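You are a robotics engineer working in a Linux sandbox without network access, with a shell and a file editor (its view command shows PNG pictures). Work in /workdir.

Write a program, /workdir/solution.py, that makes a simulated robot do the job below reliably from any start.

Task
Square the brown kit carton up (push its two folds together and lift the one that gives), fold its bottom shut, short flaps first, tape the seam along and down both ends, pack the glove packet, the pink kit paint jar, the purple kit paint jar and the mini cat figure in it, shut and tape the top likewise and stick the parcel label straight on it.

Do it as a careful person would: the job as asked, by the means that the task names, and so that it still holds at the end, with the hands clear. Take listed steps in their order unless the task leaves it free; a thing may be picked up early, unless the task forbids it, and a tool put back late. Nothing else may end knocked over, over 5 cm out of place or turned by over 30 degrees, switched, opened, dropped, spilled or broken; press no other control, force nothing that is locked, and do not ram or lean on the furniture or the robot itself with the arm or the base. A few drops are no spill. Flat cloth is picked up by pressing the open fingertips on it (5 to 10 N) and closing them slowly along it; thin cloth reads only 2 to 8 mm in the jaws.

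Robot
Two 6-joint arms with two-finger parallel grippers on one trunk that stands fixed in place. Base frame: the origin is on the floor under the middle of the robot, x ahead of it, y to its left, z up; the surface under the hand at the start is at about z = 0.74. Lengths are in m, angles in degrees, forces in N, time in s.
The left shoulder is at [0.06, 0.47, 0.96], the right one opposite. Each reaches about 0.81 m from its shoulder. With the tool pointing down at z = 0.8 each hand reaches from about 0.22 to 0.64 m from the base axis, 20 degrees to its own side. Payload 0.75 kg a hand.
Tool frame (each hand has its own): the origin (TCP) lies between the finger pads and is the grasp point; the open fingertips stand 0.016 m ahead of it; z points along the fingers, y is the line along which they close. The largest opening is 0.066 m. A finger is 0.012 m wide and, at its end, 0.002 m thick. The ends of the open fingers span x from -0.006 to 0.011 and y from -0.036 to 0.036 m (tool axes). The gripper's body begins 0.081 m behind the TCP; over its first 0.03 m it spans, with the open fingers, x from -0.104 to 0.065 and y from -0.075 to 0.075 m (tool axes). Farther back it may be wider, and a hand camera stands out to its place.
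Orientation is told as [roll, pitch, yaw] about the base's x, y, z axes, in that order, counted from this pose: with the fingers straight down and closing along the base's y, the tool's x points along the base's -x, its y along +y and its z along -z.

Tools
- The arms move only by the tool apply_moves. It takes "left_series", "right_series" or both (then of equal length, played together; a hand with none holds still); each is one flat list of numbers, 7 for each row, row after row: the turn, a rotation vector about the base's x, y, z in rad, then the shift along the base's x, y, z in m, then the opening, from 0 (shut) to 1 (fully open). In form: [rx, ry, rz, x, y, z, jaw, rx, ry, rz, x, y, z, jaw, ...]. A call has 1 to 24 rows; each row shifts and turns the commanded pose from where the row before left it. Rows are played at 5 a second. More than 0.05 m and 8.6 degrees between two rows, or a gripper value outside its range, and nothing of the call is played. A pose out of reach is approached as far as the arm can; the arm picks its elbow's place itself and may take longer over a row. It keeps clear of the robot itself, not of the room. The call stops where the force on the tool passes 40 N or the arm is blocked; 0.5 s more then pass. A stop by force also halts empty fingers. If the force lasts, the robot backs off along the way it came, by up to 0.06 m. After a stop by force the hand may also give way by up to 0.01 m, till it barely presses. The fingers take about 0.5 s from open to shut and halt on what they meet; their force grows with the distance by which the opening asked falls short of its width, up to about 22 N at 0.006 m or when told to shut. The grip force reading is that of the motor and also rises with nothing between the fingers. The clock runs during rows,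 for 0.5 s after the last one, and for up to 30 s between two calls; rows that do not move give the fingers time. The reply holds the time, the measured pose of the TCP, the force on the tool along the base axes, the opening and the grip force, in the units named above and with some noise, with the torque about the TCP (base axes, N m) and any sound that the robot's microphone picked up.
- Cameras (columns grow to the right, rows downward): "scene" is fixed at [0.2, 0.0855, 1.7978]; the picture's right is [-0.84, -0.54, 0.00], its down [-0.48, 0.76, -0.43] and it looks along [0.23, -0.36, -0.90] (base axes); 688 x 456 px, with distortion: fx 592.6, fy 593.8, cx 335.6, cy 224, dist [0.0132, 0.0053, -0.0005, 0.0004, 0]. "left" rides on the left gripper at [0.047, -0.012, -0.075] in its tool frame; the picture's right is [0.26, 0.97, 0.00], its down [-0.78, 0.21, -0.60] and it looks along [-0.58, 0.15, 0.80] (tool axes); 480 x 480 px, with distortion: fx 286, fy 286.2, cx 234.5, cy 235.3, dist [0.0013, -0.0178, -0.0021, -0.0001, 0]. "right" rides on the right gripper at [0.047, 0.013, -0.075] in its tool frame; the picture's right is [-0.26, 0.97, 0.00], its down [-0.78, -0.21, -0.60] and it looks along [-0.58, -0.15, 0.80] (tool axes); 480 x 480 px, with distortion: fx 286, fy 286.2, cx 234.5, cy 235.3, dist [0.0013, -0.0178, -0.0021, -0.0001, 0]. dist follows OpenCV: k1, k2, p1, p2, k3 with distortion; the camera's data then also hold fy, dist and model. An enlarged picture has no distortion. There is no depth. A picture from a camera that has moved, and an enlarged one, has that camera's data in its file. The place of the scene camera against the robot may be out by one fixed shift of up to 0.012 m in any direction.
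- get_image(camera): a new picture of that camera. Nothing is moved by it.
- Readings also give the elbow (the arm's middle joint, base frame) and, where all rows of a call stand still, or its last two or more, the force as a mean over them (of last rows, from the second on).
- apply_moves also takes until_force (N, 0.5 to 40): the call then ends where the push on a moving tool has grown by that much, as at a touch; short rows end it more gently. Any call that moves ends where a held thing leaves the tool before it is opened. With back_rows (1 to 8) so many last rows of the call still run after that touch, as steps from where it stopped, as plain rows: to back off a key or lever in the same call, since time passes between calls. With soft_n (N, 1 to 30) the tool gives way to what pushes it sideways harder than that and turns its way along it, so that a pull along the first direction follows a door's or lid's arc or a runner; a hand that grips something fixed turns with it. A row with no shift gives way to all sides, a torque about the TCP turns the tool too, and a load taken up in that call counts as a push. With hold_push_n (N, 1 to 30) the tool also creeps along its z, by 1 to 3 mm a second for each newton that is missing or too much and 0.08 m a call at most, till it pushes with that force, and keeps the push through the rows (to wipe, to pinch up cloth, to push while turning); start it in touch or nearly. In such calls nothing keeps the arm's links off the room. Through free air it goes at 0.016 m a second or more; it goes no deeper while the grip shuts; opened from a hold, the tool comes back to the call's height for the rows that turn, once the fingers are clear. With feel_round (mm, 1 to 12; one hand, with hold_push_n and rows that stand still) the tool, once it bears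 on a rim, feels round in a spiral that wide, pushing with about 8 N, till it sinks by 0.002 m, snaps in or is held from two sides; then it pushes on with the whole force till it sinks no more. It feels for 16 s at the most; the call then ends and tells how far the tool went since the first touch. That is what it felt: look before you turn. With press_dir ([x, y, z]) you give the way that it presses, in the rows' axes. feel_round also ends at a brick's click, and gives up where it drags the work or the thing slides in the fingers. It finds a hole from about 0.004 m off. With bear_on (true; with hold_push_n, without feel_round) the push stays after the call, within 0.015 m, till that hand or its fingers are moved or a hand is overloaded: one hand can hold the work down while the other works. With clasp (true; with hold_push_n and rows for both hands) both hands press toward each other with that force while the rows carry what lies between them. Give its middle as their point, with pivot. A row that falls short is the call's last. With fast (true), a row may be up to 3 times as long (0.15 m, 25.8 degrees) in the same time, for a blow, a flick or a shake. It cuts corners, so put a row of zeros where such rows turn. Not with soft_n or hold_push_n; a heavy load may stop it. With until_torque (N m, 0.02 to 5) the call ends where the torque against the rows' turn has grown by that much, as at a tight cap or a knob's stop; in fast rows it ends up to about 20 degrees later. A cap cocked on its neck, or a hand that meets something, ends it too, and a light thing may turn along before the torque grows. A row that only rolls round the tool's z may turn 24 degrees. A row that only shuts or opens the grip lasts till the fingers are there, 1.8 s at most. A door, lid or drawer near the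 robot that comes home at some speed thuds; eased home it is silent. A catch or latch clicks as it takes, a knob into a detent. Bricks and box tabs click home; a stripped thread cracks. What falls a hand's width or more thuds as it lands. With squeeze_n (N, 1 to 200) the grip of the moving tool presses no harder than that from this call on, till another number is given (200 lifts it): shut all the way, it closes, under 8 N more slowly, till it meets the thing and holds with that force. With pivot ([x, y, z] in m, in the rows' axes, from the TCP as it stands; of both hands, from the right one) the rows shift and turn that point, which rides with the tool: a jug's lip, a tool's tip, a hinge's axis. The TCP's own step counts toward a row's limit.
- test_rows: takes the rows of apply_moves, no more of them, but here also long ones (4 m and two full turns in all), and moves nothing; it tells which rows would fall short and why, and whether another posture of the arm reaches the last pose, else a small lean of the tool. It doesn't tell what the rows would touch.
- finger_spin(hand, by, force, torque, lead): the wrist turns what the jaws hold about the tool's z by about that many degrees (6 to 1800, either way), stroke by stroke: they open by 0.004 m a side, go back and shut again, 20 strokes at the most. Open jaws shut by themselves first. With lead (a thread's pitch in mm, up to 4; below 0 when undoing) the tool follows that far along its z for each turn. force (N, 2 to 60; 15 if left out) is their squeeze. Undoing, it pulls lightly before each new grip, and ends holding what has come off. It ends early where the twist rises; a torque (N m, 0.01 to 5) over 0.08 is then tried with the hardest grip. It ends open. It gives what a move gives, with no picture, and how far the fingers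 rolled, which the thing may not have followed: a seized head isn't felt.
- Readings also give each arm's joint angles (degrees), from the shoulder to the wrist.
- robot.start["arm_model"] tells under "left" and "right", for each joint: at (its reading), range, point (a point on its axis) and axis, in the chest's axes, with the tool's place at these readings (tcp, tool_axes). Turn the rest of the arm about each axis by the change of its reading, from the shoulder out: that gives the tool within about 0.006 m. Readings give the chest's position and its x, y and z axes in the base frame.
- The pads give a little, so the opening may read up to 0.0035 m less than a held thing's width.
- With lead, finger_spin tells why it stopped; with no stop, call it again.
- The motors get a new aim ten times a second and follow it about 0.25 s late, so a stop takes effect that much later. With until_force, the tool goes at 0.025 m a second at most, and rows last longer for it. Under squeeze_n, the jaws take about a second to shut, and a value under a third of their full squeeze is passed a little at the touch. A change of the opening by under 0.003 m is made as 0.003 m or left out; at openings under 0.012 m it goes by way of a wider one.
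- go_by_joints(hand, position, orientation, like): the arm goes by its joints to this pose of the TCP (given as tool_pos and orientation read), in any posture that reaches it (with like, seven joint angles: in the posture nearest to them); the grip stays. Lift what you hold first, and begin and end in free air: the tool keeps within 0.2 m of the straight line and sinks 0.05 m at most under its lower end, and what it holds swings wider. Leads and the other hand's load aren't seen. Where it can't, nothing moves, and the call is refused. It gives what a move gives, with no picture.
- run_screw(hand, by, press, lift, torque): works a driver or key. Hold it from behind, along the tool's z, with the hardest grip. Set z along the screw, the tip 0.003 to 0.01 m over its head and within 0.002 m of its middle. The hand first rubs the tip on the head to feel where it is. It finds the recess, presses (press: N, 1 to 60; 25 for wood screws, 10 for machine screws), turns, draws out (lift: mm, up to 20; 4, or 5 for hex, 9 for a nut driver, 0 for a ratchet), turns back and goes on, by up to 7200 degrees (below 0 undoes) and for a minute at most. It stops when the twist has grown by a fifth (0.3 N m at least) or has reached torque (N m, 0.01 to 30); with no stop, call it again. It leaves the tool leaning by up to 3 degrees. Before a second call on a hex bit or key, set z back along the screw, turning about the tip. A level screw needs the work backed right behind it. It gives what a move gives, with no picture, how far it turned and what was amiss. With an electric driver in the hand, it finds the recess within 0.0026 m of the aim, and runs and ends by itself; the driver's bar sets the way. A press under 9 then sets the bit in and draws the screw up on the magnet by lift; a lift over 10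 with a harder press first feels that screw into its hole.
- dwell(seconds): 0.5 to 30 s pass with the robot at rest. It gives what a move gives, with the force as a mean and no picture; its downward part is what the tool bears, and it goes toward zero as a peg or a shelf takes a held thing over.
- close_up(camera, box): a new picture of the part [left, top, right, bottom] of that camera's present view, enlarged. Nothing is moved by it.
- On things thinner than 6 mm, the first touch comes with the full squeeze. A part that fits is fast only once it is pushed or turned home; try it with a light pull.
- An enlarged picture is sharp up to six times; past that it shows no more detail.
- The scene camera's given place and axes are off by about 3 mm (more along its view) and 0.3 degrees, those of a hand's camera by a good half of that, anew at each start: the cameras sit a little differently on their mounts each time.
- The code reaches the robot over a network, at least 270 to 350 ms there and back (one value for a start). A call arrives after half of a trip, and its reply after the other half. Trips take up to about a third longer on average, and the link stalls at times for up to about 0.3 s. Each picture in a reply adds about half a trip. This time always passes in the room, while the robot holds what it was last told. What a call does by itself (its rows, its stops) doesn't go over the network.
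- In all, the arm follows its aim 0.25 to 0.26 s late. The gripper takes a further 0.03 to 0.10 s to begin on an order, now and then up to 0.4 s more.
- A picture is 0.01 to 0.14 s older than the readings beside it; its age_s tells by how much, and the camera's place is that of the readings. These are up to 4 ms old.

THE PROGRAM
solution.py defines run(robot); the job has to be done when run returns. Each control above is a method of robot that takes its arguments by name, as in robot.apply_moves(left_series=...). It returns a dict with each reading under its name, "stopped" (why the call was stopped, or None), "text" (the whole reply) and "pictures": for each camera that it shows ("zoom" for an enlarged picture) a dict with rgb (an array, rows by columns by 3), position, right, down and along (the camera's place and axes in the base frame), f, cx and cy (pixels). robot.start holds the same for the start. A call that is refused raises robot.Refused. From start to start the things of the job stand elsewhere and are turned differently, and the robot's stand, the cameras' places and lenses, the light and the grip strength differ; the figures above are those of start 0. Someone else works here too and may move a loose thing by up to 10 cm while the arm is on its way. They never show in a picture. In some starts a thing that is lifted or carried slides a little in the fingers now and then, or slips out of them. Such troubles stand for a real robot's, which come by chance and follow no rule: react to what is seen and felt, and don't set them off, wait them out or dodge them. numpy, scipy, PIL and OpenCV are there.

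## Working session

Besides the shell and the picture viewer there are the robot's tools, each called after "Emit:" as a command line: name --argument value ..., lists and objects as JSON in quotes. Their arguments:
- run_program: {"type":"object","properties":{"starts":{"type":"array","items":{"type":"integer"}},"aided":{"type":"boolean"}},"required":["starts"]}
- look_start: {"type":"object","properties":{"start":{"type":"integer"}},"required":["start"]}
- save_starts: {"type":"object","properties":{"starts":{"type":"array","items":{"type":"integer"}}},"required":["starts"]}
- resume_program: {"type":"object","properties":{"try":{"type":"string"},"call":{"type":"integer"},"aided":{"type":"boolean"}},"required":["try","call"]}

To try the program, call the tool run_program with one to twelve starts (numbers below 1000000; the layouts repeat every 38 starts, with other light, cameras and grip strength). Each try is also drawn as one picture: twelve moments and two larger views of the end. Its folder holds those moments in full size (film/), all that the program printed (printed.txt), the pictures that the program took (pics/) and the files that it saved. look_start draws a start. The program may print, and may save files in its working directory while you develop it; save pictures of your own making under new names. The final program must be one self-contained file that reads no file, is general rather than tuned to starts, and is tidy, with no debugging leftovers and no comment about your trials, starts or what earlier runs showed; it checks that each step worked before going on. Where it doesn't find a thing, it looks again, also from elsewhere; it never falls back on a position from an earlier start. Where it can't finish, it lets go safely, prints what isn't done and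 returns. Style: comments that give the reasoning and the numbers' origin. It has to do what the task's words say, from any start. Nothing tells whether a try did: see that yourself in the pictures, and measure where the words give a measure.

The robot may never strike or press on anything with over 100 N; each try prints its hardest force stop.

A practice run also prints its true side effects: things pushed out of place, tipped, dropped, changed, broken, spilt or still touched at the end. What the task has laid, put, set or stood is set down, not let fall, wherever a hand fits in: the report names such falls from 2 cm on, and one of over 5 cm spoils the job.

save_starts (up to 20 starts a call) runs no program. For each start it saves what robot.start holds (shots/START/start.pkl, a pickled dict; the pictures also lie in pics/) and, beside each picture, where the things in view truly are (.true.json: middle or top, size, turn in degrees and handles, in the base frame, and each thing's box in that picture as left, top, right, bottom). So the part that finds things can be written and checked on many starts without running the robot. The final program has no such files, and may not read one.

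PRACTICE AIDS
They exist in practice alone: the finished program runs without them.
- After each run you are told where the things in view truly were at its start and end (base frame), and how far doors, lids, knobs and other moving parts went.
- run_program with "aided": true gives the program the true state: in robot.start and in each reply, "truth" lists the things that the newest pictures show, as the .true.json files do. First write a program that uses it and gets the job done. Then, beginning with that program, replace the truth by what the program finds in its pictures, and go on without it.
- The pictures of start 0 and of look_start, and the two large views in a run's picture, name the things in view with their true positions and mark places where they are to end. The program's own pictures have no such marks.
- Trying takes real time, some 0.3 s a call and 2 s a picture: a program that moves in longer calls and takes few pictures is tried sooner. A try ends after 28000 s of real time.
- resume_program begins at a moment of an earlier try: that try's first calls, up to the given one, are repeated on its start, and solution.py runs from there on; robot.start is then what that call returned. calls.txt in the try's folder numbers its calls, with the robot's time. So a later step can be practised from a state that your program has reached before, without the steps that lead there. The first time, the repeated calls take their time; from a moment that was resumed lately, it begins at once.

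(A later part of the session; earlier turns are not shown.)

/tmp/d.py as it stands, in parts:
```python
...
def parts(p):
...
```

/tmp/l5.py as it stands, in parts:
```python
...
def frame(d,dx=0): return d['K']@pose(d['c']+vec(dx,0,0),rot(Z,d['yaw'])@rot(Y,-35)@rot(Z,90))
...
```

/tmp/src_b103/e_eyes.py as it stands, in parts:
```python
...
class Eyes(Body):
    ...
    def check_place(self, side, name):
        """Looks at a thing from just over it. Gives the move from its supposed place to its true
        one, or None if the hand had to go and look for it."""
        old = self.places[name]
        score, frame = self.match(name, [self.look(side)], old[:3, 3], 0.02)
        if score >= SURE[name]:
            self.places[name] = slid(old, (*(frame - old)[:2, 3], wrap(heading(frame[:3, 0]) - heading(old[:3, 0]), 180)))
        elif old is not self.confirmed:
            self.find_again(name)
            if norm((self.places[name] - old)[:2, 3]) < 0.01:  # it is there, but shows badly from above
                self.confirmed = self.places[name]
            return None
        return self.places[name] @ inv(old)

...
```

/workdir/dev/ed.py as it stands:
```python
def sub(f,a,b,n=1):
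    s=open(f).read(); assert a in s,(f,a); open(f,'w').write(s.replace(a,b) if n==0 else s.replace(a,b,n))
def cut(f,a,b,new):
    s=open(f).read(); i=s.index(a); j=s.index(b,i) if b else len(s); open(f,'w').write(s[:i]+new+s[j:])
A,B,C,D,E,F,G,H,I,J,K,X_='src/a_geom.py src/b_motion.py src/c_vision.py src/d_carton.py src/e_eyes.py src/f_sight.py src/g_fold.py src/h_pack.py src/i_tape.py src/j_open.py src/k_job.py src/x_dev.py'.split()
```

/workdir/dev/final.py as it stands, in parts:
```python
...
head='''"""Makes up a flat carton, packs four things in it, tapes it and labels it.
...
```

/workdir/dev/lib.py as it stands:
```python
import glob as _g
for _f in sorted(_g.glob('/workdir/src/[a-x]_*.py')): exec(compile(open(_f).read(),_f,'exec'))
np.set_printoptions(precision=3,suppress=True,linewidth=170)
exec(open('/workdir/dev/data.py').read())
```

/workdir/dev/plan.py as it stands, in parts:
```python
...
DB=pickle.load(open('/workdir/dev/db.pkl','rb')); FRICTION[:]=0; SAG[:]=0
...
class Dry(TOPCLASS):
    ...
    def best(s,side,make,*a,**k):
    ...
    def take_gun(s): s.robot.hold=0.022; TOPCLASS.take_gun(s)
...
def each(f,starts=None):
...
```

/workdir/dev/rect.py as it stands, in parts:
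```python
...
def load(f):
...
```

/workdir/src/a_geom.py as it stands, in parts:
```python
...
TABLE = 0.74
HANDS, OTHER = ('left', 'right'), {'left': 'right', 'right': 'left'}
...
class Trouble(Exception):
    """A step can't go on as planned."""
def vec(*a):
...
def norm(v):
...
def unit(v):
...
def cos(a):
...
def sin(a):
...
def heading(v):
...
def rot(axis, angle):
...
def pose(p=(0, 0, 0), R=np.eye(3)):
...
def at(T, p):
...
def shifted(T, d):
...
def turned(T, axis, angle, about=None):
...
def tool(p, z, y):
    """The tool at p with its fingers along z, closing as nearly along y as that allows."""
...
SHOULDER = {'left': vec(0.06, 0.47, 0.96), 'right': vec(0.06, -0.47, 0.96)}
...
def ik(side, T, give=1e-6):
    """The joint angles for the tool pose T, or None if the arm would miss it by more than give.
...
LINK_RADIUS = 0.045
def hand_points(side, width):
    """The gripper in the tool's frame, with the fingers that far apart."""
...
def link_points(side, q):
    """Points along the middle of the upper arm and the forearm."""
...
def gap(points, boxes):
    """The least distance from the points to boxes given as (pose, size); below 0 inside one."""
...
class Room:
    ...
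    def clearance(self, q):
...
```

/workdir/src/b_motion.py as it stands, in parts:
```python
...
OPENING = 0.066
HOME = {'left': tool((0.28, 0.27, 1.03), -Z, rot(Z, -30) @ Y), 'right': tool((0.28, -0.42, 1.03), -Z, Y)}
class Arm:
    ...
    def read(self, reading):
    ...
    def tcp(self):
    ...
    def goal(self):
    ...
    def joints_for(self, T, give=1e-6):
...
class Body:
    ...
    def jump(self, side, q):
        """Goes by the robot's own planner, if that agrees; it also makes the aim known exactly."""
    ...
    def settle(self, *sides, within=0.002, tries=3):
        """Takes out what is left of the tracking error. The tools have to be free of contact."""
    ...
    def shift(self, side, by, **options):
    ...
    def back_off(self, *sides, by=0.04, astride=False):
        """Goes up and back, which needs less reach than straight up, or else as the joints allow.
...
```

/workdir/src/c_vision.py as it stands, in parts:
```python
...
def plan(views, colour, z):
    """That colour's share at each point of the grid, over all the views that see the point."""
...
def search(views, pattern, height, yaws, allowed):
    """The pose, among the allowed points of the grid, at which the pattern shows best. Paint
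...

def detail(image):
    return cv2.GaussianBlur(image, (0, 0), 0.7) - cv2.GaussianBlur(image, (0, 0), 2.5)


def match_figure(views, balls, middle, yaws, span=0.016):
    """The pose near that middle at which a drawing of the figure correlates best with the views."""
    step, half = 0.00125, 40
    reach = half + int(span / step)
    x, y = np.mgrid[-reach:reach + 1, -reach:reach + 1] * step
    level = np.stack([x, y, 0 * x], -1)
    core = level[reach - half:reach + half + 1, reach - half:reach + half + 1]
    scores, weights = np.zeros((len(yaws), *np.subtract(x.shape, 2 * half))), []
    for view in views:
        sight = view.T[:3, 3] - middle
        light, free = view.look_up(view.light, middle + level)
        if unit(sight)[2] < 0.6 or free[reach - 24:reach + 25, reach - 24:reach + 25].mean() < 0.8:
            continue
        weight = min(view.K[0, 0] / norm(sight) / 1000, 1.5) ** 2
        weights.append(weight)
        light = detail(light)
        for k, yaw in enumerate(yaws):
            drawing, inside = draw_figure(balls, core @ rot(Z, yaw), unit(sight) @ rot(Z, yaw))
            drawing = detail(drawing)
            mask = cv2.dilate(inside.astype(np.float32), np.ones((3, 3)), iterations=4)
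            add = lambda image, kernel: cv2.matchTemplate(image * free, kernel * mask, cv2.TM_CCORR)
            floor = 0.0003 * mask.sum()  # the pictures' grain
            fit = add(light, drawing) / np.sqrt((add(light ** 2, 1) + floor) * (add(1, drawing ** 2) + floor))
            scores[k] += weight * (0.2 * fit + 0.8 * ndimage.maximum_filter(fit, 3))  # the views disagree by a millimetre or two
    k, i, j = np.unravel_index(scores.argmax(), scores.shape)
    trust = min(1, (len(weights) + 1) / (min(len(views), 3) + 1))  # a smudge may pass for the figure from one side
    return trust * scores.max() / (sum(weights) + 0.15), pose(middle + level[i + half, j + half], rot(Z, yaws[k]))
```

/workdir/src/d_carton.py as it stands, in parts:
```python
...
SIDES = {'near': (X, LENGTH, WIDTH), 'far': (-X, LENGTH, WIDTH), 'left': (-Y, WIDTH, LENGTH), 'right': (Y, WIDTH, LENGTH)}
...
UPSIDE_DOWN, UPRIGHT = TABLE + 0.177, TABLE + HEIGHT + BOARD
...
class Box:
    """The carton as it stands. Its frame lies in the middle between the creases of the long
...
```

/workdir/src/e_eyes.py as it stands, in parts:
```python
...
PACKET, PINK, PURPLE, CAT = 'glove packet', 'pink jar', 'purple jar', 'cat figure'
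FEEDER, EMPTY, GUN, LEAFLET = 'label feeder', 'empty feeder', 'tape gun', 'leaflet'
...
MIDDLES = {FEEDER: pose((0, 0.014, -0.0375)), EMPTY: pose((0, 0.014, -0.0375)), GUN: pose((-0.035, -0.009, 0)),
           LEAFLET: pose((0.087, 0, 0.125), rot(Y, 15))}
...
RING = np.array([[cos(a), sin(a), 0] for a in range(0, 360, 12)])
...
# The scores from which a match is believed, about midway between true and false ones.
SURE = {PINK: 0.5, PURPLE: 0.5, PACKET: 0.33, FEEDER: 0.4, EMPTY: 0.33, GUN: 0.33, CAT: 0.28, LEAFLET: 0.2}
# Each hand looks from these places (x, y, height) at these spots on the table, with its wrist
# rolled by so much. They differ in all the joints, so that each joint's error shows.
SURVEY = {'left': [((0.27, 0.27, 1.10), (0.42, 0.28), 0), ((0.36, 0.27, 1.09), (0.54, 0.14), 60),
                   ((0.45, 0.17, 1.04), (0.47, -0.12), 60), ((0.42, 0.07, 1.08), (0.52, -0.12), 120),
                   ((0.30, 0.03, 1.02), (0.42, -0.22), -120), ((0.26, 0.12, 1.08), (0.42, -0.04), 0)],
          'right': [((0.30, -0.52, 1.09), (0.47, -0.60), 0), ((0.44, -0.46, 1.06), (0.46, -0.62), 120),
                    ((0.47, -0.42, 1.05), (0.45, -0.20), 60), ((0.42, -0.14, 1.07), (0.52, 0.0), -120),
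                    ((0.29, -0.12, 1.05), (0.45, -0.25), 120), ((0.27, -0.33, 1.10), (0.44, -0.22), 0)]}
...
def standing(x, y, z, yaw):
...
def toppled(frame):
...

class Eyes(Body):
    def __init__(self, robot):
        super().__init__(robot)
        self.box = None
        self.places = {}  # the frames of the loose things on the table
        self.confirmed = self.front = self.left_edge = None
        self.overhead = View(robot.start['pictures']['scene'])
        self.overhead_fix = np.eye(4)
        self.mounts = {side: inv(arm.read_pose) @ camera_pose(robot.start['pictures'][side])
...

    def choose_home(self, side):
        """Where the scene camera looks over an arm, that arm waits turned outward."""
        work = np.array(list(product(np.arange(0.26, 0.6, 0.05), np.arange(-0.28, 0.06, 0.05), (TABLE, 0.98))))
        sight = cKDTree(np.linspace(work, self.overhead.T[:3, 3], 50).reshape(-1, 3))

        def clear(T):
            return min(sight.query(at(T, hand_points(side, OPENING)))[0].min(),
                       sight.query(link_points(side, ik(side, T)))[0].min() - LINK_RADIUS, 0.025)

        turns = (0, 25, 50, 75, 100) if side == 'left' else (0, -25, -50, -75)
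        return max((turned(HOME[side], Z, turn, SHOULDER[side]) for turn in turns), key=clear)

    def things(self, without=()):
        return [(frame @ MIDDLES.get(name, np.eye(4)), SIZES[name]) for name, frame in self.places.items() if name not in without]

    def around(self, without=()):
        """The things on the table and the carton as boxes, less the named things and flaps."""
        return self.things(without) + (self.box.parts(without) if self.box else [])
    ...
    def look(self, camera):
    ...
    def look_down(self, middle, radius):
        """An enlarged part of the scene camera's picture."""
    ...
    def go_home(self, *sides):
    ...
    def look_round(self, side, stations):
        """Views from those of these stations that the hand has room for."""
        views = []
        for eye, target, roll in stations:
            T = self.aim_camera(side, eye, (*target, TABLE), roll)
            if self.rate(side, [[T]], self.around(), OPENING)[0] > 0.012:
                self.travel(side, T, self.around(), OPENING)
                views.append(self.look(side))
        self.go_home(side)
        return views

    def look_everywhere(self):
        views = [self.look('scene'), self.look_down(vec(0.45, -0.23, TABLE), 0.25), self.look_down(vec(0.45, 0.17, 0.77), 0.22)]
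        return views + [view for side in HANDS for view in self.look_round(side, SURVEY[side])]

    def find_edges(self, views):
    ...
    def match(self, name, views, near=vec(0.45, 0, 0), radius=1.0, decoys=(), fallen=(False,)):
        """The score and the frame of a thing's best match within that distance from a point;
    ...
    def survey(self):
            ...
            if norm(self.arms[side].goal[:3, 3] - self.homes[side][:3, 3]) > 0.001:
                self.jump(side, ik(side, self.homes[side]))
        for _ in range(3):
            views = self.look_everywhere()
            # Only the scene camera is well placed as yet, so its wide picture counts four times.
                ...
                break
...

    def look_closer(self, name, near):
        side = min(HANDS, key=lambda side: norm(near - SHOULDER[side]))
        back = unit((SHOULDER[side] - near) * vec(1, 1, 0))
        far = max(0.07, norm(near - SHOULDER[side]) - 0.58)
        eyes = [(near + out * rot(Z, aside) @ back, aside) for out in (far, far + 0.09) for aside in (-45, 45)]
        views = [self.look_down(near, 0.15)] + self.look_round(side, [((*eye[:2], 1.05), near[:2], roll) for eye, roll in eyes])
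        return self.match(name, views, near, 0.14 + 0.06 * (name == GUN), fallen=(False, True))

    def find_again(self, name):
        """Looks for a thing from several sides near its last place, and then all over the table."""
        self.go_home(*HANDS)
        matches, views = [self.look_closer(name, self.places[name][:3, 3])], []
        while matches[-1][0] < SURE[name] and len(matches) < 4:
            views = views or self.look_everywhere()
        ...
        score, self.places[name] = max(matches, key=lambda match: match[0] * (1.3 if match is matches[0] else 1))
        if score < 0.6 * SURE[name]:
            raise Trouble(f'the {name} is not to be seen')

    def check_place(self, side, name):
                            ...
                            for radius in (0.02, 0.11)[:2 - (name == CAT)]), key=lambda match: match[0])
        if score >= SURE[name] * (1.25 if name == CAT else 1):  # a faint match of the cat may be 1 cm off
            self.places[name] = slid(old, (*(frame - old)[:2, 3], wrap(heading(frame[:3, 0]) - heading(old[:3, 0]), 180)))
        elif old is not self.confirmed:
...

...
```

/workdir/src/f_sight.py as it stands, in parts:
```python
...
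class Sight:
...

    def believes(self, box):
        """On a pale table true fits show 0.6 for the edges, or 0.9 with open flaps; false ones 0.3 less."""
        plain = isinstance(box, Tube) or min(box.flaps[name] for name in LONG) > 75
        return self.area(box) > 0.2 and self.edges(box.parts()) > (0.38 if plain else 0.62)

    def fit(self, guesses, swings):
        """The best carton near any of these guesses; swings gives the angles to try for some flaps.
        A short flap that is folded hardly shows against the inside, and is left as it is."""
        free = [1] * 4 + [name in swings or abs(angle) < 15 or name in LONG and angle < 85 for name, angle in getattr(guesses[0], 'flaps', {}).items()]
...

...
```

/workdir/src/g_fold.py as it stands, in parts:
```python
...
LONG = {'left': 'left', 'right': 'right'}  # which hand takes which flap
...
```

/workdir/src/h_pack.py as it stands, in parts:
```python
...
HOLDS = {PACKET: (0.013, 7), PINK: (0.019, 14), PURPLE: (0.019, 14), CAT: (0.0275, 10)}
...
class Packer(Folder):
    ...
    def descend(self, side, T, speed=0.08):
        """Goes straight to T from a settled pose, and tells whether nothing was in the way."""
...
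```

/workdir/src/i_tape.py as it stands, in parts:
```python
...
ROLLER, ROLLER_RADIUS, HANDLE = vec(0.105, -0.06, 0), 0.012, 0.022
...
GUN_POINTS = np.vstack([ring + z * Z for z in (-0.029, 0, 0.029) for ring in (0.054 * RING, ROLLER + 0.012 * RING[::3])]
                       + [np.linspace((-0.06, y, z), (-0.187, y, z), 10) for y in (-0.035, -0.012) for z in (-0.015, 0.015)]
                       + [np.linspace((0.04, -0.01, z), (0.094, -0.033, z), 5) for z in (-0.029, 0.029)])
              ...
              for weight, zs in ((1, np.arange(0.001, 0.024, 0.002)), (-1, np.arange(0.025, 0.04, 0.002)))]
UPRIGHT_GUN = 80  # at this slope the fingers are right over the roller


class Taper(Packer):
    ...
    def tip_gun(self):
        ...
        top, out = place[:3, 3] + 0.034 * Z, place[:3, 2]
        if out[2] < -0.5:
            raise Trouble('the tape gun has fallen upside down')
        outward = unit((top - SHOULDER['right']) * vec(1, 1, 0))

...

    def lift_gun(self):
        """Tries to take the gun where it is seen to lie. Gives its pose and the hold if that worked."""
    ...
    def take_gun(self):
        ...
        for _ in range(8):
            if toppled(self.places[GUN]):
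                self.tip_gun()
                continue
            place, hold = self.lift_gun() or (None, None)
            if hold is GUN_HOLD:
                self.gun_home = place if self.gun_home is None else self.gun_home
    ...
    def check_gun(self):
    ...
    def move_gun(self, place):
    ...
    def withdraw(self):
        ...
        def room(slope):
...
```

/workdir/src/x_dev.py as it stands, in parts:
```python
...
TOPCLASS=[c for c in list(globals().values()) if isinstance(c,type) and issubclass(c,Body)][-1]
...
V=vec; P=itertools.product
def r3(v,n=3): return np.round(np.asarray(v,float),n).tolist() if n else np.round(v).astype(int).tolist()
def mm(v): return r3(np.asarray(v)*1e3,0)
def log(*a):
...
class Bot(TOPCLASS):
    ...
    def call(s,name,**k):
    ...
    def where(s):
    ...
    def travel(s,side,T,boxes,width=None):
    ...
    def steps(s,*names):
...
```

```bash
cd /workdir && cp -r src old/src_b123x && python3 - <<'EOF'
exec(open('dev/ed.py').read())
# dark neighbours out of the figure's correlation
cut(C,'def detail(image):','def match_figure','''def detail(image, known):
    """The image's fine shading, from the known pixels alone."""
    blur = lambda sigma: cv2.GaussianBlur(image * known, (0, 0), sigma) / (cv2.GaussianBlur(known, (0, 0), sigma) + 0.001)
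    return (blur(0.7) - blur(2.5)) * known


''')
sub(C,"        light = detail(light)\n","        light = detail(light, cv2.erode(np.float32(light > -0.9), np.ones((9, 9))))  # a black thing's edge would pass for its flank\n")
sub(C,"drawing = detail(drawing)","drawing = detail(drawing, np.ones_like(drawing))")
sub(E,"CAT: 0.28,","CAT: 0.35,")
sub(E,"""        if score >= SURE[name] * (1.25 if name == CAT else 1):  # a faint match of the cat may be 1 cm off
""","""        if score >= SURE[name]:
""")
sub(E,"if score < 0.6 * SURE[name]:","if score < 0.5 * SURE[name]:")
sub(E,"""# rolled by so much. They differ in all the joints, so that each joint's error shows.
SURVEY = {'left': [((0.27, 0.27, 1.10),""","""# rolled by so much. They differ in all the joints, so that each joint's error shows, and
# between them they see each spot from about three sides.
SURVEY = {'left': [((0.20, 0.20, 1.14), (0.36, 0.35), 60), ((0.44, 0.45, 1.13), (0.44, 0.25), -60),
                   ((0.32, 0.45, 1.14), (0.36, 0.25), -60), ((0.27, 0.27, 1.10),""")
cut(E,"((0.27, 0.27, 1.10),","          'right': [","""((0.27, 0.27, 1.10), (0.42, 0.28), 0),
                   ((0.36, 0.27, 1.09), (0.54, 0.14), 60), ((0.45, 0.17, 1.04), (0.47, -0.12), 60),
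                   ((0.42, 0.07, 1.08), (0.52, -0.12), 120), ((0.30, 0.03, 1.02), (0.42, -0.22), -120),
                   ((0.26, 0.12, 1.08), (0.42, -0.04), 0)],
""")
cut(E,"    def look_closer(","    def find_again(",'''    def look_closer(self, name, near):
        """Matches a thing in views from round that point. The other hand helps where the nearer one lacks room."""
        views = [self.look_down(near, 0.15)]
        for side in sorted(HANDS, key=lambda side: norm(near - SHOULDER[side])):
            back = unit((SHOULDER[side] - near) * vec(1, 1, 0))
            far = max(0.07, norm(near - SHOULDER[side]) - 0.58)
            for out, aside in ((far, 45), (far + 0.09, 45), (far + 0.16, 20)):
                if len(views) < 4 and out < 0.33:
                    views += self.look_round(side, [((*(near + out * rot(Z, turn) @ back)[:2], 1.05), near[:2], turn) for turn in (-aside, aside)])
        self.go_home(*HANDS)
        return self.match(name, views, near, 0.14 + 0.06 * (name == GUN), fallen=(False, True))

''')
sub(E,"""                views.append(self.look(side))
        self.go_home(side)
        return views
""","""                views.append(self.look(side))
        return views
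""")
sub(E,"""        views = []
        for eye, target, roll in stations:""","""        views = []
        self.go_home(OTHER[side])
        for eye, target, roll in stations:""")
sub(E,"""        return views + [view for side in HANDS for view in self.look_round(side, SURVEY[side])]
""","""        views += [view for side in HANDS for view in self.look_round(side, SURVEY[side])]
        self.go_home(*HANDS)
        return views
""")
sub(E,"""                self.jump(side, ik(side, self.homes[side]))
        for _ in range(3):""","""                self.jump(side, ik(side, self.homes[side]))
        self.go_home(*HANDS)
        for _ in range(3):""")
cut(E,"    def choose_home(","    def things(",'''    def choose_home(self, side):
        """Where the scene camera looks over an arm, that arm waits turned outward. If the camera is so
        low that the elbow still hides the carton, the right arm also stretches out."""
        work = np.array(list(product(np.arange(0.26, 0.6, 0.05), np.arange(-0.28, 0.06, 0.05), (TABLE, 0.98))))
        sight = np.linspace(work, self.overhead.T[:3, 3], 50)

        def hidden(T):
            gaps = np.minimum(cKDTree(at(T, hand_points(side, OPENING))).query(sight)[0],
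                              cKDTree(link_points(side, ik(side, T))).query(sight)[0] - LINK_RADIUS)
            return np.clip(0.025 - gaps.min(0), 0, 0.04).mean()

        turns = (0, 25, 50, 75, 100) if side == 'left' else (0, -25, -50, -75)
        home = min((turned(HOME[side], Z, turn, SHOULDER[side]) for turn in turns), key=hidden)
        stretched = turned(shifted(HOME[side], 0.26 * X), Z, -85, SHOULDER[side]) if side == 'right' else home
        return stretched if hidden(stretched) < hidden(home) - 0.004 else home

''')
cut(F,"    def believes(","    def fit(",'''    def believes(self, box):
        """On a pale table true fits show 0.6 for the edges, or 0.9 with open flaps; false ones 0.3 less.
        The label and glare may leave little that is brown, which clear edges make up for."""
        plain = isinstance(box, Tube) or min(box.flaps[name] for name in LONG) > 75
        area, edges = self.area(box), self.edges(box.parts()) - (0.38 if plain else 0.62)
        return area > 0.2 and edges > 0 or area > 0 and edges > 0.35

''')
EOF
cat > /tmp/h3.py <<'EOF'
exec(open('/workdir/dev/sv.py').read())
cams=pickle.load(open('/tmp/cams.pkl','rb')); c0=vec(0.45,-0.15,0.74)
old={}; exec(open('/workdir/old/src_b123x/e_eyes.py').read().replace('class Eyes','class Old'),globals())
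exec(open('/workdir/src/e_eyes.py').read())
work=np.array(list(product(np.arange(0.26, 0.6, 0.03), np.arange(-0.28, 0.06, 0.03), (TABLE, 0.86,0.98))))
def hidden(side,T,cam,P_):
    tree=cKDTree(at(T,hand_points(side,OPENING))); t2=cKDTree(link_points(side,ik(side,T)))
    L=np.linspace(P_,cam,60); return ((tree.query(L,distance_upper_bound=.1)[0].min(0)<0.012)|(t2.query(L,distance_upper_bound=.1)[0].min(0)<LINK_RADIUS)).mean()
for az,el,d in product((100,115,130,145,160,200,215,230,245,260),(40,48,56),(1.0,1.4)): cams[(az,el,d)]=c0+d*vec(cos(el)*cos(az),cos(el)*sin(az),sin(el))
for n,c in cams.items():
    class R: pass
    R.T=pose(c); out=[]; show=False
    for cls in (Old,Eyes):
        b=object.__new__(cls); b.overhead=R; row=[]
        for h in HANDS:
            T=b.choose_home(h); row.append(f"{heading(T[:3,3]-SHOULDER[h])-heading(HOME[h][:3,3]-SHOULDER[h]):.0f}{'*' if norm(T[:3,3]-SHOULDER[h])>0.4 else ''}:{hidden(h,T,c,work):.2f}".replace('-0:','0:'))
        out.append(' '.join(row))
    if out[0]!=out[1] or re.search(r':0\.(?!0[0-4])',out[1]): print(n,*out,sep=' | ')
EOF
python3 /tmp/h3.py
```

```text
220 | 0:0.00 -25:0.60 | 0:0.00 -92*:0.08
(215, 40, 1.0) | 0:0.00 -25:0.90 | 0:0.00 -92*:0.00
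(215, 40, 1.4) | 0:0.00 -25:0.54 | 0:0.00 -92*:0.00
(215, 48, 1.0) | 0:0.00 -25:0.17 | 0:0.00 -92*:0.00
(215, 48, 1.4) | 0:0.00 -75:0.26 | 0:0.00 -92*:0.00
(230, 40, 1.0) | 0:0.00 0:0.54 | 0:0.00 -92*:0.06
(230, 40, 1.4) | 0:0.00 -75:0.62 | 0:0.00 -92*:0.08
(230, 48, 1.0) | 0:0.00 -75:0.14 | 0:0.00 -92*:0.00
(230, 48, 1.4) | 0:0.00 -25:0.42 | 0:0.00 -92*:0.00
(245, 40, 1.0) | 0:0.00 0:0.58 | 0:0.00 -92*:0.00
(245, 40, 1.4) | 0:0.00 0:0.52 | 0:0.00 -92*:0.05
```

```bash
cd /workdir && cat exp/h2.py; cat dev/mk.py; cat dev/ov.sh; grep -n "homes\[" src/[f-k]*.py; sed -n 1,60p src/g_fold.py; python3 dev/pm.py 123_start226 500 3 $(ls runs/123_start226/pics/*.png | xargs -n1 basename | sort -n | tail -6 | sed 's/.png//')
```

```text
class B2(Bot):
    def tr_(s,key):
        t=s.now.get(key); return t and (mm(at(s.gauge,V(*t['centre']))),t['yaw'],t['tilt'])
    def find_again(s,name):
        TOPCLASS.find_again(s,name); K=s.places[name]
        log(s.n,'AGAIN',name,mm((K@MIDDLES.get(name,np.eye(4)))[:3,3]),round(heading(K[:3,0])),r3(K[2,:3],1),'true',s.tr_({GUN:'red tape gun',CAT:'mini cat figure'}.get(name,'')))
    def tip_gun(s): log(s.n,'tip'); TOPCLASS.tip_gun(s)
def run(robot):
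    b=B2(robot,STATES); b.steps('survey'); rng=np.random.default_rng(int(abs(robot.start['left_tool_pos'][0])*1e5))
    try:
        b.clear_table([])
        for k in range(2):
            spots=[pose((rng.uniform(0.3,0.55),rng.uniform(-0.05,0.3),TABLE+0.0385)) for _ in range(60)]
            spots=[K for K in spots if gap(K[:3,3][None],b.things([CAT]))>0.09][:3]
            plan=b.plan_carry('left',CAT,spots,False)
            if not plan or not b.pick('left',CAT,plan[0]): break
            b.travel('left',shifted(plan[1],0.09*Z),b.around()); b.grip('left',0.05,rest=2); b.left.load=np.zeros((0,3)); b.places[CAT]=plan[2]; b.shift('left',0.03*Z); b.find_again(CAT)
            for n in range(5):
                if not toppled(b.places[CAT]): break
                h,pl=next(((h,pl) for h in HANDS for pl in [b.plan_parking(h,CAT)] if pl),(None,None))
                if not pl: log('no plan'); break
                r=b.carry(h,CAT,pl); b.go_home(h); log(b.n,'cat',h,'lying' if toppled(pl[2]) else 'up',r,b.tr_('mini cat figure'))
            if toppled(b.places[CAT]): break
    except Trouble as e: log('trouble',e); b.left.load=np.zeros((0,3)); b.places.setdefault(CAT,pose((0.4,0.5,0.76)))
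    flat=b.box; box=Box(standing(0.36,-0.115,UPRIGHT,125)); box.flaps.update(dict.fromkeys(SIDES,90))
    try:
        for k in range(3):
            b.take_gun(); b.box=box; q0=b.right.joints_for(shifted(b.gun_on(SEAM,0.1,UPRIGHT_GUN),0.045*Z)); b.box=flat
            q1=b.right.joints_for(shifted(b.gun_home@b.hold,0.07*Z),0.005); sh=rng.uniform(0.4,0.75); q=q0+(q1-q0)*sh
            for up in (0,0.03,0.06,0.09):
                T=shifted(b.right.true_pose(q),up*Z); qq=b.right.joints_for(T)
                if qq is not None and b.room('right',b.around()).clearance(qq)>0.015: break
            b.travel('right',T,b.around()); b.grip('right',0.05,rest=3); b.shift('right',0.04*Z); b.grip('right',0,rest=3); log(b.n,'DROP',round(sh,2),mm(T[:3,3]))
            with suppress(Trouble): b.check_gun()
            b.withdraw(); b.move_gun(b.gun_home); log(b.n,'BACK')
    except Trouble as e: log('trouble',e)
"""mk.py exp/file.py [run_dir ckname]...: builds solution.py from src/[a-w]*.py + the dev helpers + an experiment"""
import sys,pickle,base64,glob,zlib
src=''.join(open(f).read() for f in sorted(glob.glob('src/[a-x]_*.py'))); S=[]
for run,ck in zip(sys.argv[2::2],sys.argv[3::2]):
    for d in sorted(glob.glob(f'runs/{run}')+glob.glob(f'runs/{run}_*')):
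        for f in glob.glob(f'{d}/ck_{ck}.pkl'):
            S.append(pickle.load(open(f,'rb'))); print('resume',d,'call',S[-1]['n'])
src+=f'STATES=pickle.loads(zlib.decompress(base64.b64decode({base64.b64encode(zlib.compress(pickle.dumps(S)))!r})))\n'
open('solution.py','w').write(src+open(sys.argv[1]).read())
for d in runs/$1_start*; do echo "== $(basename $d) $(tail -1 $d/cks.txt)"; grep -E 'TROUBLE|ERROR|RETRY|!!|AGAIN|LABEL|WRONG|pushed|carry|ROOM' $d/log.txt | cut -c1-${2:-200}; done
src/g_fold.py:36:            if not len(arm.load) and norm(arm.goal - self.homes[side]) > 0.001:
src/g_fold.py:48:        reached = lambda way: self.rate(side, [path(*way)], self.things(), beside=[self.homes[OTHER[side]]])[0] > 0.004
src/g_fold.py:92:            beside = [shifted(T, rise * Z) for T in paths['left'][2:5]] if paths else [self.homes[OTHER[side]]]
src/g_fold.py:210:                                             beside=strokes.get('left', [self.homes['right']])[-3:], upright=side == 'right')
src/i_tape.py:223:            return self.rate('right', [path], self.things(), self.right.width, [self.homes['left']], 0.012)[0]
# ---------------------------------------------------------------- folding
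# A crease springs back by up to 58 degrees. A short flap therefore stays shut only if it has
# been pressed far into the carton; the long ones can't be, and are held until they are taped.

LONG = {'left': 'left', 'right': 'right'}  # which hand takes which flap
SHORT = {'left': 'near', 'right': 'far'}
PINCH = 0.044  # how far from its crease a flap is held
# Spots on the top at which the carton is slid: in the corners, where two walls bear, or near the
# edges of long flaps that stand half open.
CORNER_SPOTS, EDGE_SPOTS = ([vec(sx * x, sy * y, BOARD) for sx in (1, -1) for sy in (1, -1)] for x, y in ((0.095, 0.06), (0.097, 0.03)))
LEFT_REACH = 0.61  # from the left shoulder, with the fingertip pointing down


class Folder(Watcher):
    def insist(self, step, done, fault, tries=3, **swings):
        """Does a step until the carton is seen to be as wanted. If the step breaks off, the hands
        let go, and it begins anew from what is then seen."""
        for _ in range(tries):
            if done():
                return
            try:
                step()
            except Trouble as trouble:
                self.report(f'Trying again, as {trouble}.')
                self.withdraw()
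            self.find_box(**swings)
        if not done():
            raise Trouble(fault)

    def report(self, text):
        print(text)

    def withdraw(self):
        """Frees the empty hands from the carton, and puts the gun back."""
        for side, arm in self.arms.items():
            if not len(arm.load) and norm(arm.goal - self.homes[side]) > 0.001:
                self.let_go(side)

    def pinch(self, side, name, later=(), leans=(0, 12, -12, 24, -24, 34, -34, 44, -44), beside=None):
        """Takes a flap from above, in a way that allows the carton these later poses."""
        hinge = self.box.hinge(name, self.box.flaps[name])

        def path(lean, tilt, sign):
            T = hinge @ pose((0, BOARD / 2, PINCH), rot(X, -tilt)) @ fingers(0 * X, tan(lean) * X - Z, sign * Y)
            return [shifted(T, 0.05 * hinge[:3, 2]), T] + [K @ inv(self.box.frame) @ T for K in self.way_through(later)]

        # The carton moves with the hand, so only the first two poses have to keep clear of it.
        reached = lambda way: self.rate(side, [path(*way)], self.things(), beside=[self.homes[OTHER[side]]])[0] > 0.004
        groups = [filter(reached, product(leans, [tilt], (1, -1))) for tilt in (0, 12)]
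        way = self.prefer(side, lambda *way: path(*way)[:2], groups, self.around([name]), 0.04, beside)
        above, T = path(*way)[:2]
        self.travel(side, above, self.around(), 0.04)
        self.settle(side)
        self.move({side: T}, speed=0.08)
        self.grip(side, 0, rest=2, squeeze_n=200)
        self.box.frame = shifted(self.box.frame, -PINCH * sin(way[1]) * hinge[:3, 1] * (1, 1, 0))  # tilted pads tilt the flap
        self.check_pinch(side)

    def check_pinch(self, side):
        if not 0.0015 < self.arms[side].width < 0.007:
```

View /workdir/v/a.png

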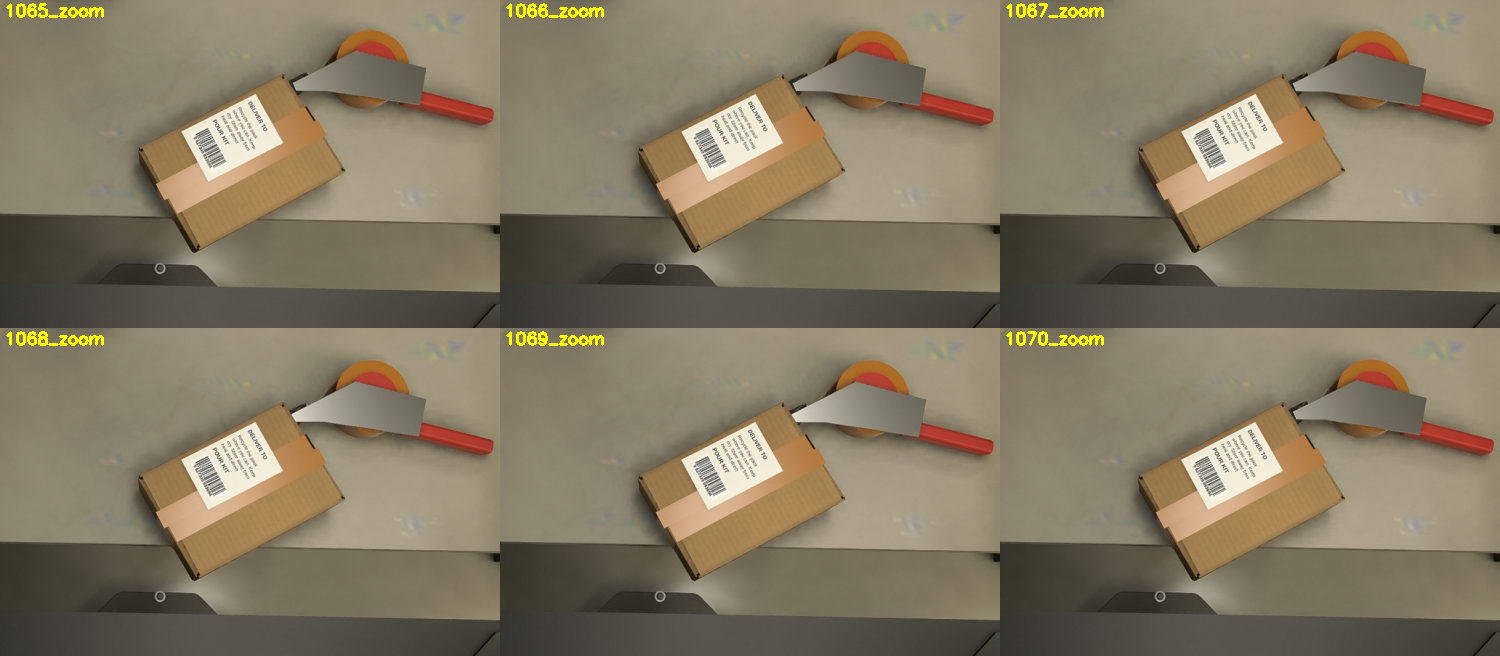

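```bash
cd /workdir && python3 - <<'EOF'
exec(open('dev/ed.py').read())
sub(I,"""UPRIGHT_GUN = 80  # at this slope the fingers are right over the roller
""","""UPRIGHT_GUN = 80  # at this slope the fingers are right over the roller
GUN_END, GUN_LENGTH = vec(-0.163, -0.0235, 0), 0.28  # a spot near the handle's end, and how far the head is from there
""")
sub(I,"""        if out[2] < -0.5:
            raise Trouble('the tape gun has fallen upside down')
""","")
sub(I,"    def lift_gun(self):",'''    def turn_gun_over(self, goal):
        """A gun that lies upside down is lifted by the end of its handle, in a light grip that lets it
        swing down. It is then laid down on its other face, in an arc about its head."""
        def on_end(frame, lean, ahead=0.0, rise=0.0):
            return tool(at(frame, GUN_END + ahead * X) + rise * Z, frame[:3, 0] * sin(lean) - Z * cos(lean), frame[:3, 1])

        def lifting(lean, turn):
            place = turned(self.places[GUN], Z, turn, at(self.places[GUN], GUN_END))
            return [on_end(place, lean, rise=rise) for rise in (GUN_LENGTH + 0.03, 0.07, 0)]

        top, above, grip = lifting(*self.best('right', lifting, product((0, 15, -15, 30, -30), (0, 10, -10)), self.around([GUN]), 0.05))
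        self.travel('right', above, self.around(), 0.05)
        self.settle('right')
        if self.descend('right', grip):
            self.grip('right', 0, rest=3, squeeze_n=12)
        if abs(self.right.width - HANDLE) < 0.004 and self.move({'right': top}, speed=0.08) and self.right.width > 0.015:
            del self.places[GUN]
            self.right.load = np.vstack([0.06 * RING[::3] + depth * Z for depth in (0.12, 0.2, GUN_LENGTH)])
            with suppress(Trouble):
                self.travel('right', on_end(goal, 0, 0.1, GUN_LENGTH + 0.03), self.around())
                arc = [on_end(goal, min(45, 15 + slope), GUN_LENGTH * (1 - cos(slope)) - 0.04, GUN_LENGTH * sin(slope)) for slope in range(90, -1, -10)]
                self.move({'right': [shifted(arc[0], 0.03 * Z)] + arc}, speed=0.06, turn=20)
            self.right.load, self.places[GUN] = np.zeros((0, 3)), goal
        self.grip('right', 0.05, rest=2)
        self.back_off('right', by=0.07)
        self.find_again(GUN)

    def lift_gun(self):''')
sub(I,"""            if toppled(self.places[GUN]):
                self.tip_gun()
                continue
            place, hold = self.lift_gun() or (None, None)
""","""            if self.places[GUN][2, 2] < -0.5:
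                self.turn_gun_over(home)
            elif toppled(self.places[GUN]):
                self.tip_gun()
            place, hold = not toppled(self.places[GUN]) and self.lift_gun() or (None, None)
""")
EOF
cat > exp/h3.py <<'EOF'
class B2(Bot):
    def tr_(s,key):
        t=s.now.get(key); return t and (mm(at(s.gauge,V(*t['centre']))),t['yaw'],t['tilt'])
    def find_again(s,name):
        TOPCLASS.find_again(s,name); K=s.places[name]
        log(s.n,'AGAIN',name,mm((K@MIDDLES.get(name,np.eye(4)))[:3,3]),round(heading(K[:3,0])),r3(K[2,:3],1),'true',s.tr_({GUN:'red tape gun',CAT:'mini cat figure'}.get(name,'')))
    def tip_gun(s): log(s.n,'tip'); TOPCLASS.tip_gun(s)
    def move(s,*a,**k):
        r=Bot.move(s,*a,**k)
        if 'turn_gun_over' in s.where() and 'find_again' not in s.where() and s.right.width<0.03: s.call('get_image',camera='scene'); log(s.n,'  mv',r,mm(s.right.tcp[:3,3]),mm(s.right.lag),f'{s.right.width*1e3:.1f}',s.tr_('red tape gun'))
        return r
def run(robot):
    b=B2(robot,STATES); b.steps('survey'); rng=np.random.default_rng(int(abs(robot.start['left_tool_pos'][0])*1e5))
    home=b.places[GUN]
    try:
        b.gun_home=home
        b.turn_gun_over(standing(0.52,-0.56,TABLE+0.027,rng.uniform(-10,25))@pose(R=rot(X,180)))
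        b.move_gun(home); log(b.n,'BACK')
    except Trouble as e: log('trouble',e,traceback.format_exc())
    for sign in rng.permutation([1,-1]):
      try:
        b.take_gun(); K=standing(0.52,-0.58,TABLE+0.1,15)@pose(R=rot(Y,22)@rot(X,90*sign))
        for up in (0,0.01,0.02,0.03,0.05):
            T=shifted(K@b.hold,up*Z); qq=b.right.joints_for(T)
            if qq is not None and b.room('right',b.around()).clearance(qq)>0.008: break
        b.travel('right',T,b.around()); b.grip('right',0.06,rest=3); b.shift('right',-0.06*T[:3,2]); b.grip('right',0,rest=3); log(b.n,'DROP',sign,up,mm(T[:3,3]))
        with suppress(Trouble): b.check_gun()
        b.withdraw(); b.move_gun(b.gun_home); log(b.n,'BACK')
      except Trouble as e: log('trouble',e,traceback.format_exc()[-600:])
EOF
cat > /tmp/g2.py <<'EOF'
exec(open('/workdir/dev/plan.py').read())
def f(b):
    rng=np.random.default_rng(b.start); home=b.places[GUN]; out=[]
    b.box=Box(standing(0.36,-0.115,UPRIGHT,125)); b.box.flaps.update(dict.fromkeys(SIDES,90))
    for n in HOLDS: b.places.pop(n)
    b.find_again=lambda n:None
    for k in range(6):
        while 1:
            K=standing(rng.uniform(0.36,0.56),rng.uniform(-0.62,-0.28),TABLE+0.027,rng.uniform(-60,130))@pose(R=rot(X,180))
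            if gap(at(K,GUN_POINTS),b.around([GUN]))>0.005 and at(K,GUN_END)[0]>0.22: break
        b.places[GUN]=K; b.robot.hold=0.022; b.go_home(*HANDS); b.notes.clear()
        try: b.turn_gun_over(home); out.append(b.notes[0][-3:]+('' if b.places[GUN] is home and b.right.goal[2,3]<0.9 else 'X'))
        except Trouble as e: out.append(f'[{e} {mm(at(K,GUN_END))} {heading(K[:3,0]):.0f}]')
    b.notes.clear(); return ' '.join(out)
each(f,list(range(0,38,3)))
EOF
OMP_NUM_THREADS=1 python3 /tmp/g2.py
```

```text
0  r12 r11 r12 .r9 r11 r12 [66 calls 810 rows 1s]
3  r11 r12 r11 .r9 r12 r12 [66 calls 813 rows 1s]
6  r11 r12 r11 r12 r12 .r9 [66 calls 840 rows 1s]
9  r12 .r9 r11 r11 r11 r11 [66 calls 813 rows 1s]
12  r11 .r9 r12 .r9 r11 .r9 [66 calls 807 rows 1s]
15  r11 .r9 r12 .r9 r11 r11 [66 calls 869 rows 1s]
18  r11 r12 r11 .r9 .r9 r11 [66 calls 818 rows 2s]
21  r12 r11 .r9 r11 .r9 r12 [67 calls 804 rows 1s]
24  r12X r12X .r9X r11X .r9X r11X [42 calls 405 rows 1s]
27  r12 [the right hand has no room [370, -281, 767] -3] r11 r12 r11 r11 [55 calls 719 rows 1s]
30  r11 r11 r11 r12 r12 r12 [67 calls 875 rows 1s]
33  r11 r11 r11 r12 r12 r11 [66 calls 844 rows 1s]
36  r11 r11 .r4 .r9 r11 r11 [67 calls 842 rows 2s]
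```

```bash
cd /workdir && python3 - <<'EOF'
exec(open('dev/ed.py').read())
sub(I,"GUN_LENGTH * (1 - cos(slope)) - 0.04,","GUN_LENGTH * (1 - cos(slope)),")
sub(I,"self.turn_gun_over(home)","self.turn_gun_over(standing(0.47, -0.56, home[2, 3], -5))  # within easy reach, beside its place")
EOF
sed -i 's/b.turn_gun_over(home)/home=standing(0.47,-0.56,0.769,-5); b.turn_gun_over(home)/; s/range(0,38,3)/range(38)/; s/range(6)/range(2)/' /tmp/g2.py; OMP_NUM_THREADS=1 python3 /tmp/g2.py | sed 's/\[[0-9]* calls.*//' | tr '\n' ';'; python3 - <<'EOF'
exec(open('/workdir/dev/plan.py').read())
print(' '.join(f"{s}:{mm(d['places'][GUN][:2,3])},{heading(d['places'][GUN][:3,0]):.0f}" for s,d in DB.items() if GUN in d['places']).replace(', ',','))
EOF
sed -i 's/standing(0.52,-0.56,TABLE+0.027,rng.uniform(-10,25))/standing(0.47,-0.53,TABLE+0.027,rng.uniform(10,25))/' exp/h3.py; python3 dev/mk.py exp/h3.py
```

```text
0  r12 r11 ;1  r11 r12 ;2  r11 r12 ;3  r11 r12 ;4  .r9 .r9 ;5  r11 r11 ;6  r11 r12 ;7  r11 r12 ;8  r12 r12 ;9  r12 .r9 ;10  .r9 r11 ;11  r11 r11 ;12  r11 .r9 ;13  r12 .r9 ;14  r12 r12 ;15  r11 .r9 ;16  r11 .r9 ;17  r12 r11 ;18  r11 r12 ;19  r11 r11 ;20  r11 r11 ;21  r12 r11 ;22  r12 .r9 ;23  .r9X r11 ;24  r12 r12 ;25  r11 r11 ;26  r12 r12 ;27  r12 [the right hand has no room [370, -281, 767] -3] ;28  r12 r11 ;29  .r9 r12 ;30  r11 r11 ;31  .r9 r11 ;32  r10 r11 ;33  r11 r11 ;34  r11 r11 ;35  r11 r12 ;36  r11 r11 ;37  .r9 r12 ;0:[447,-579],12 1:[581,-598],3 2:[519,-536],9 3:[567,-651],-7 4:[511,-617],-11 5:[508,-578],19 6:[491,-509],9 7:[525,-633],-10 8:[498,-634],7 9:[511,-509],32 10:[611,-599],-8 11:[475,-565],25 12:[599,-588],9 13:[613,-486],4 14:[522,-611],10 15:[544,-604],18 16:[453,-492],27 17:[517,-498],17 18:[508,-521],-1 19:[522,-611],10 20:[517,-508],-10 21:[488,-548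],20 22:[452,-488],20 23:[524,-534],32 24:[581,-697],17 25:[504,-509],5 26:[472,-561],10 27:[472,-661],10 28:[477,-423],10 29:[465,-574],-9 30:[499,-690],33 31:[556,-671],20 32:[479,-681],-13 33:[472,-661],10 34:[585,-550],-7 35:[522,-511],10 36:[593,-530],25 37:[545,-589],18
```

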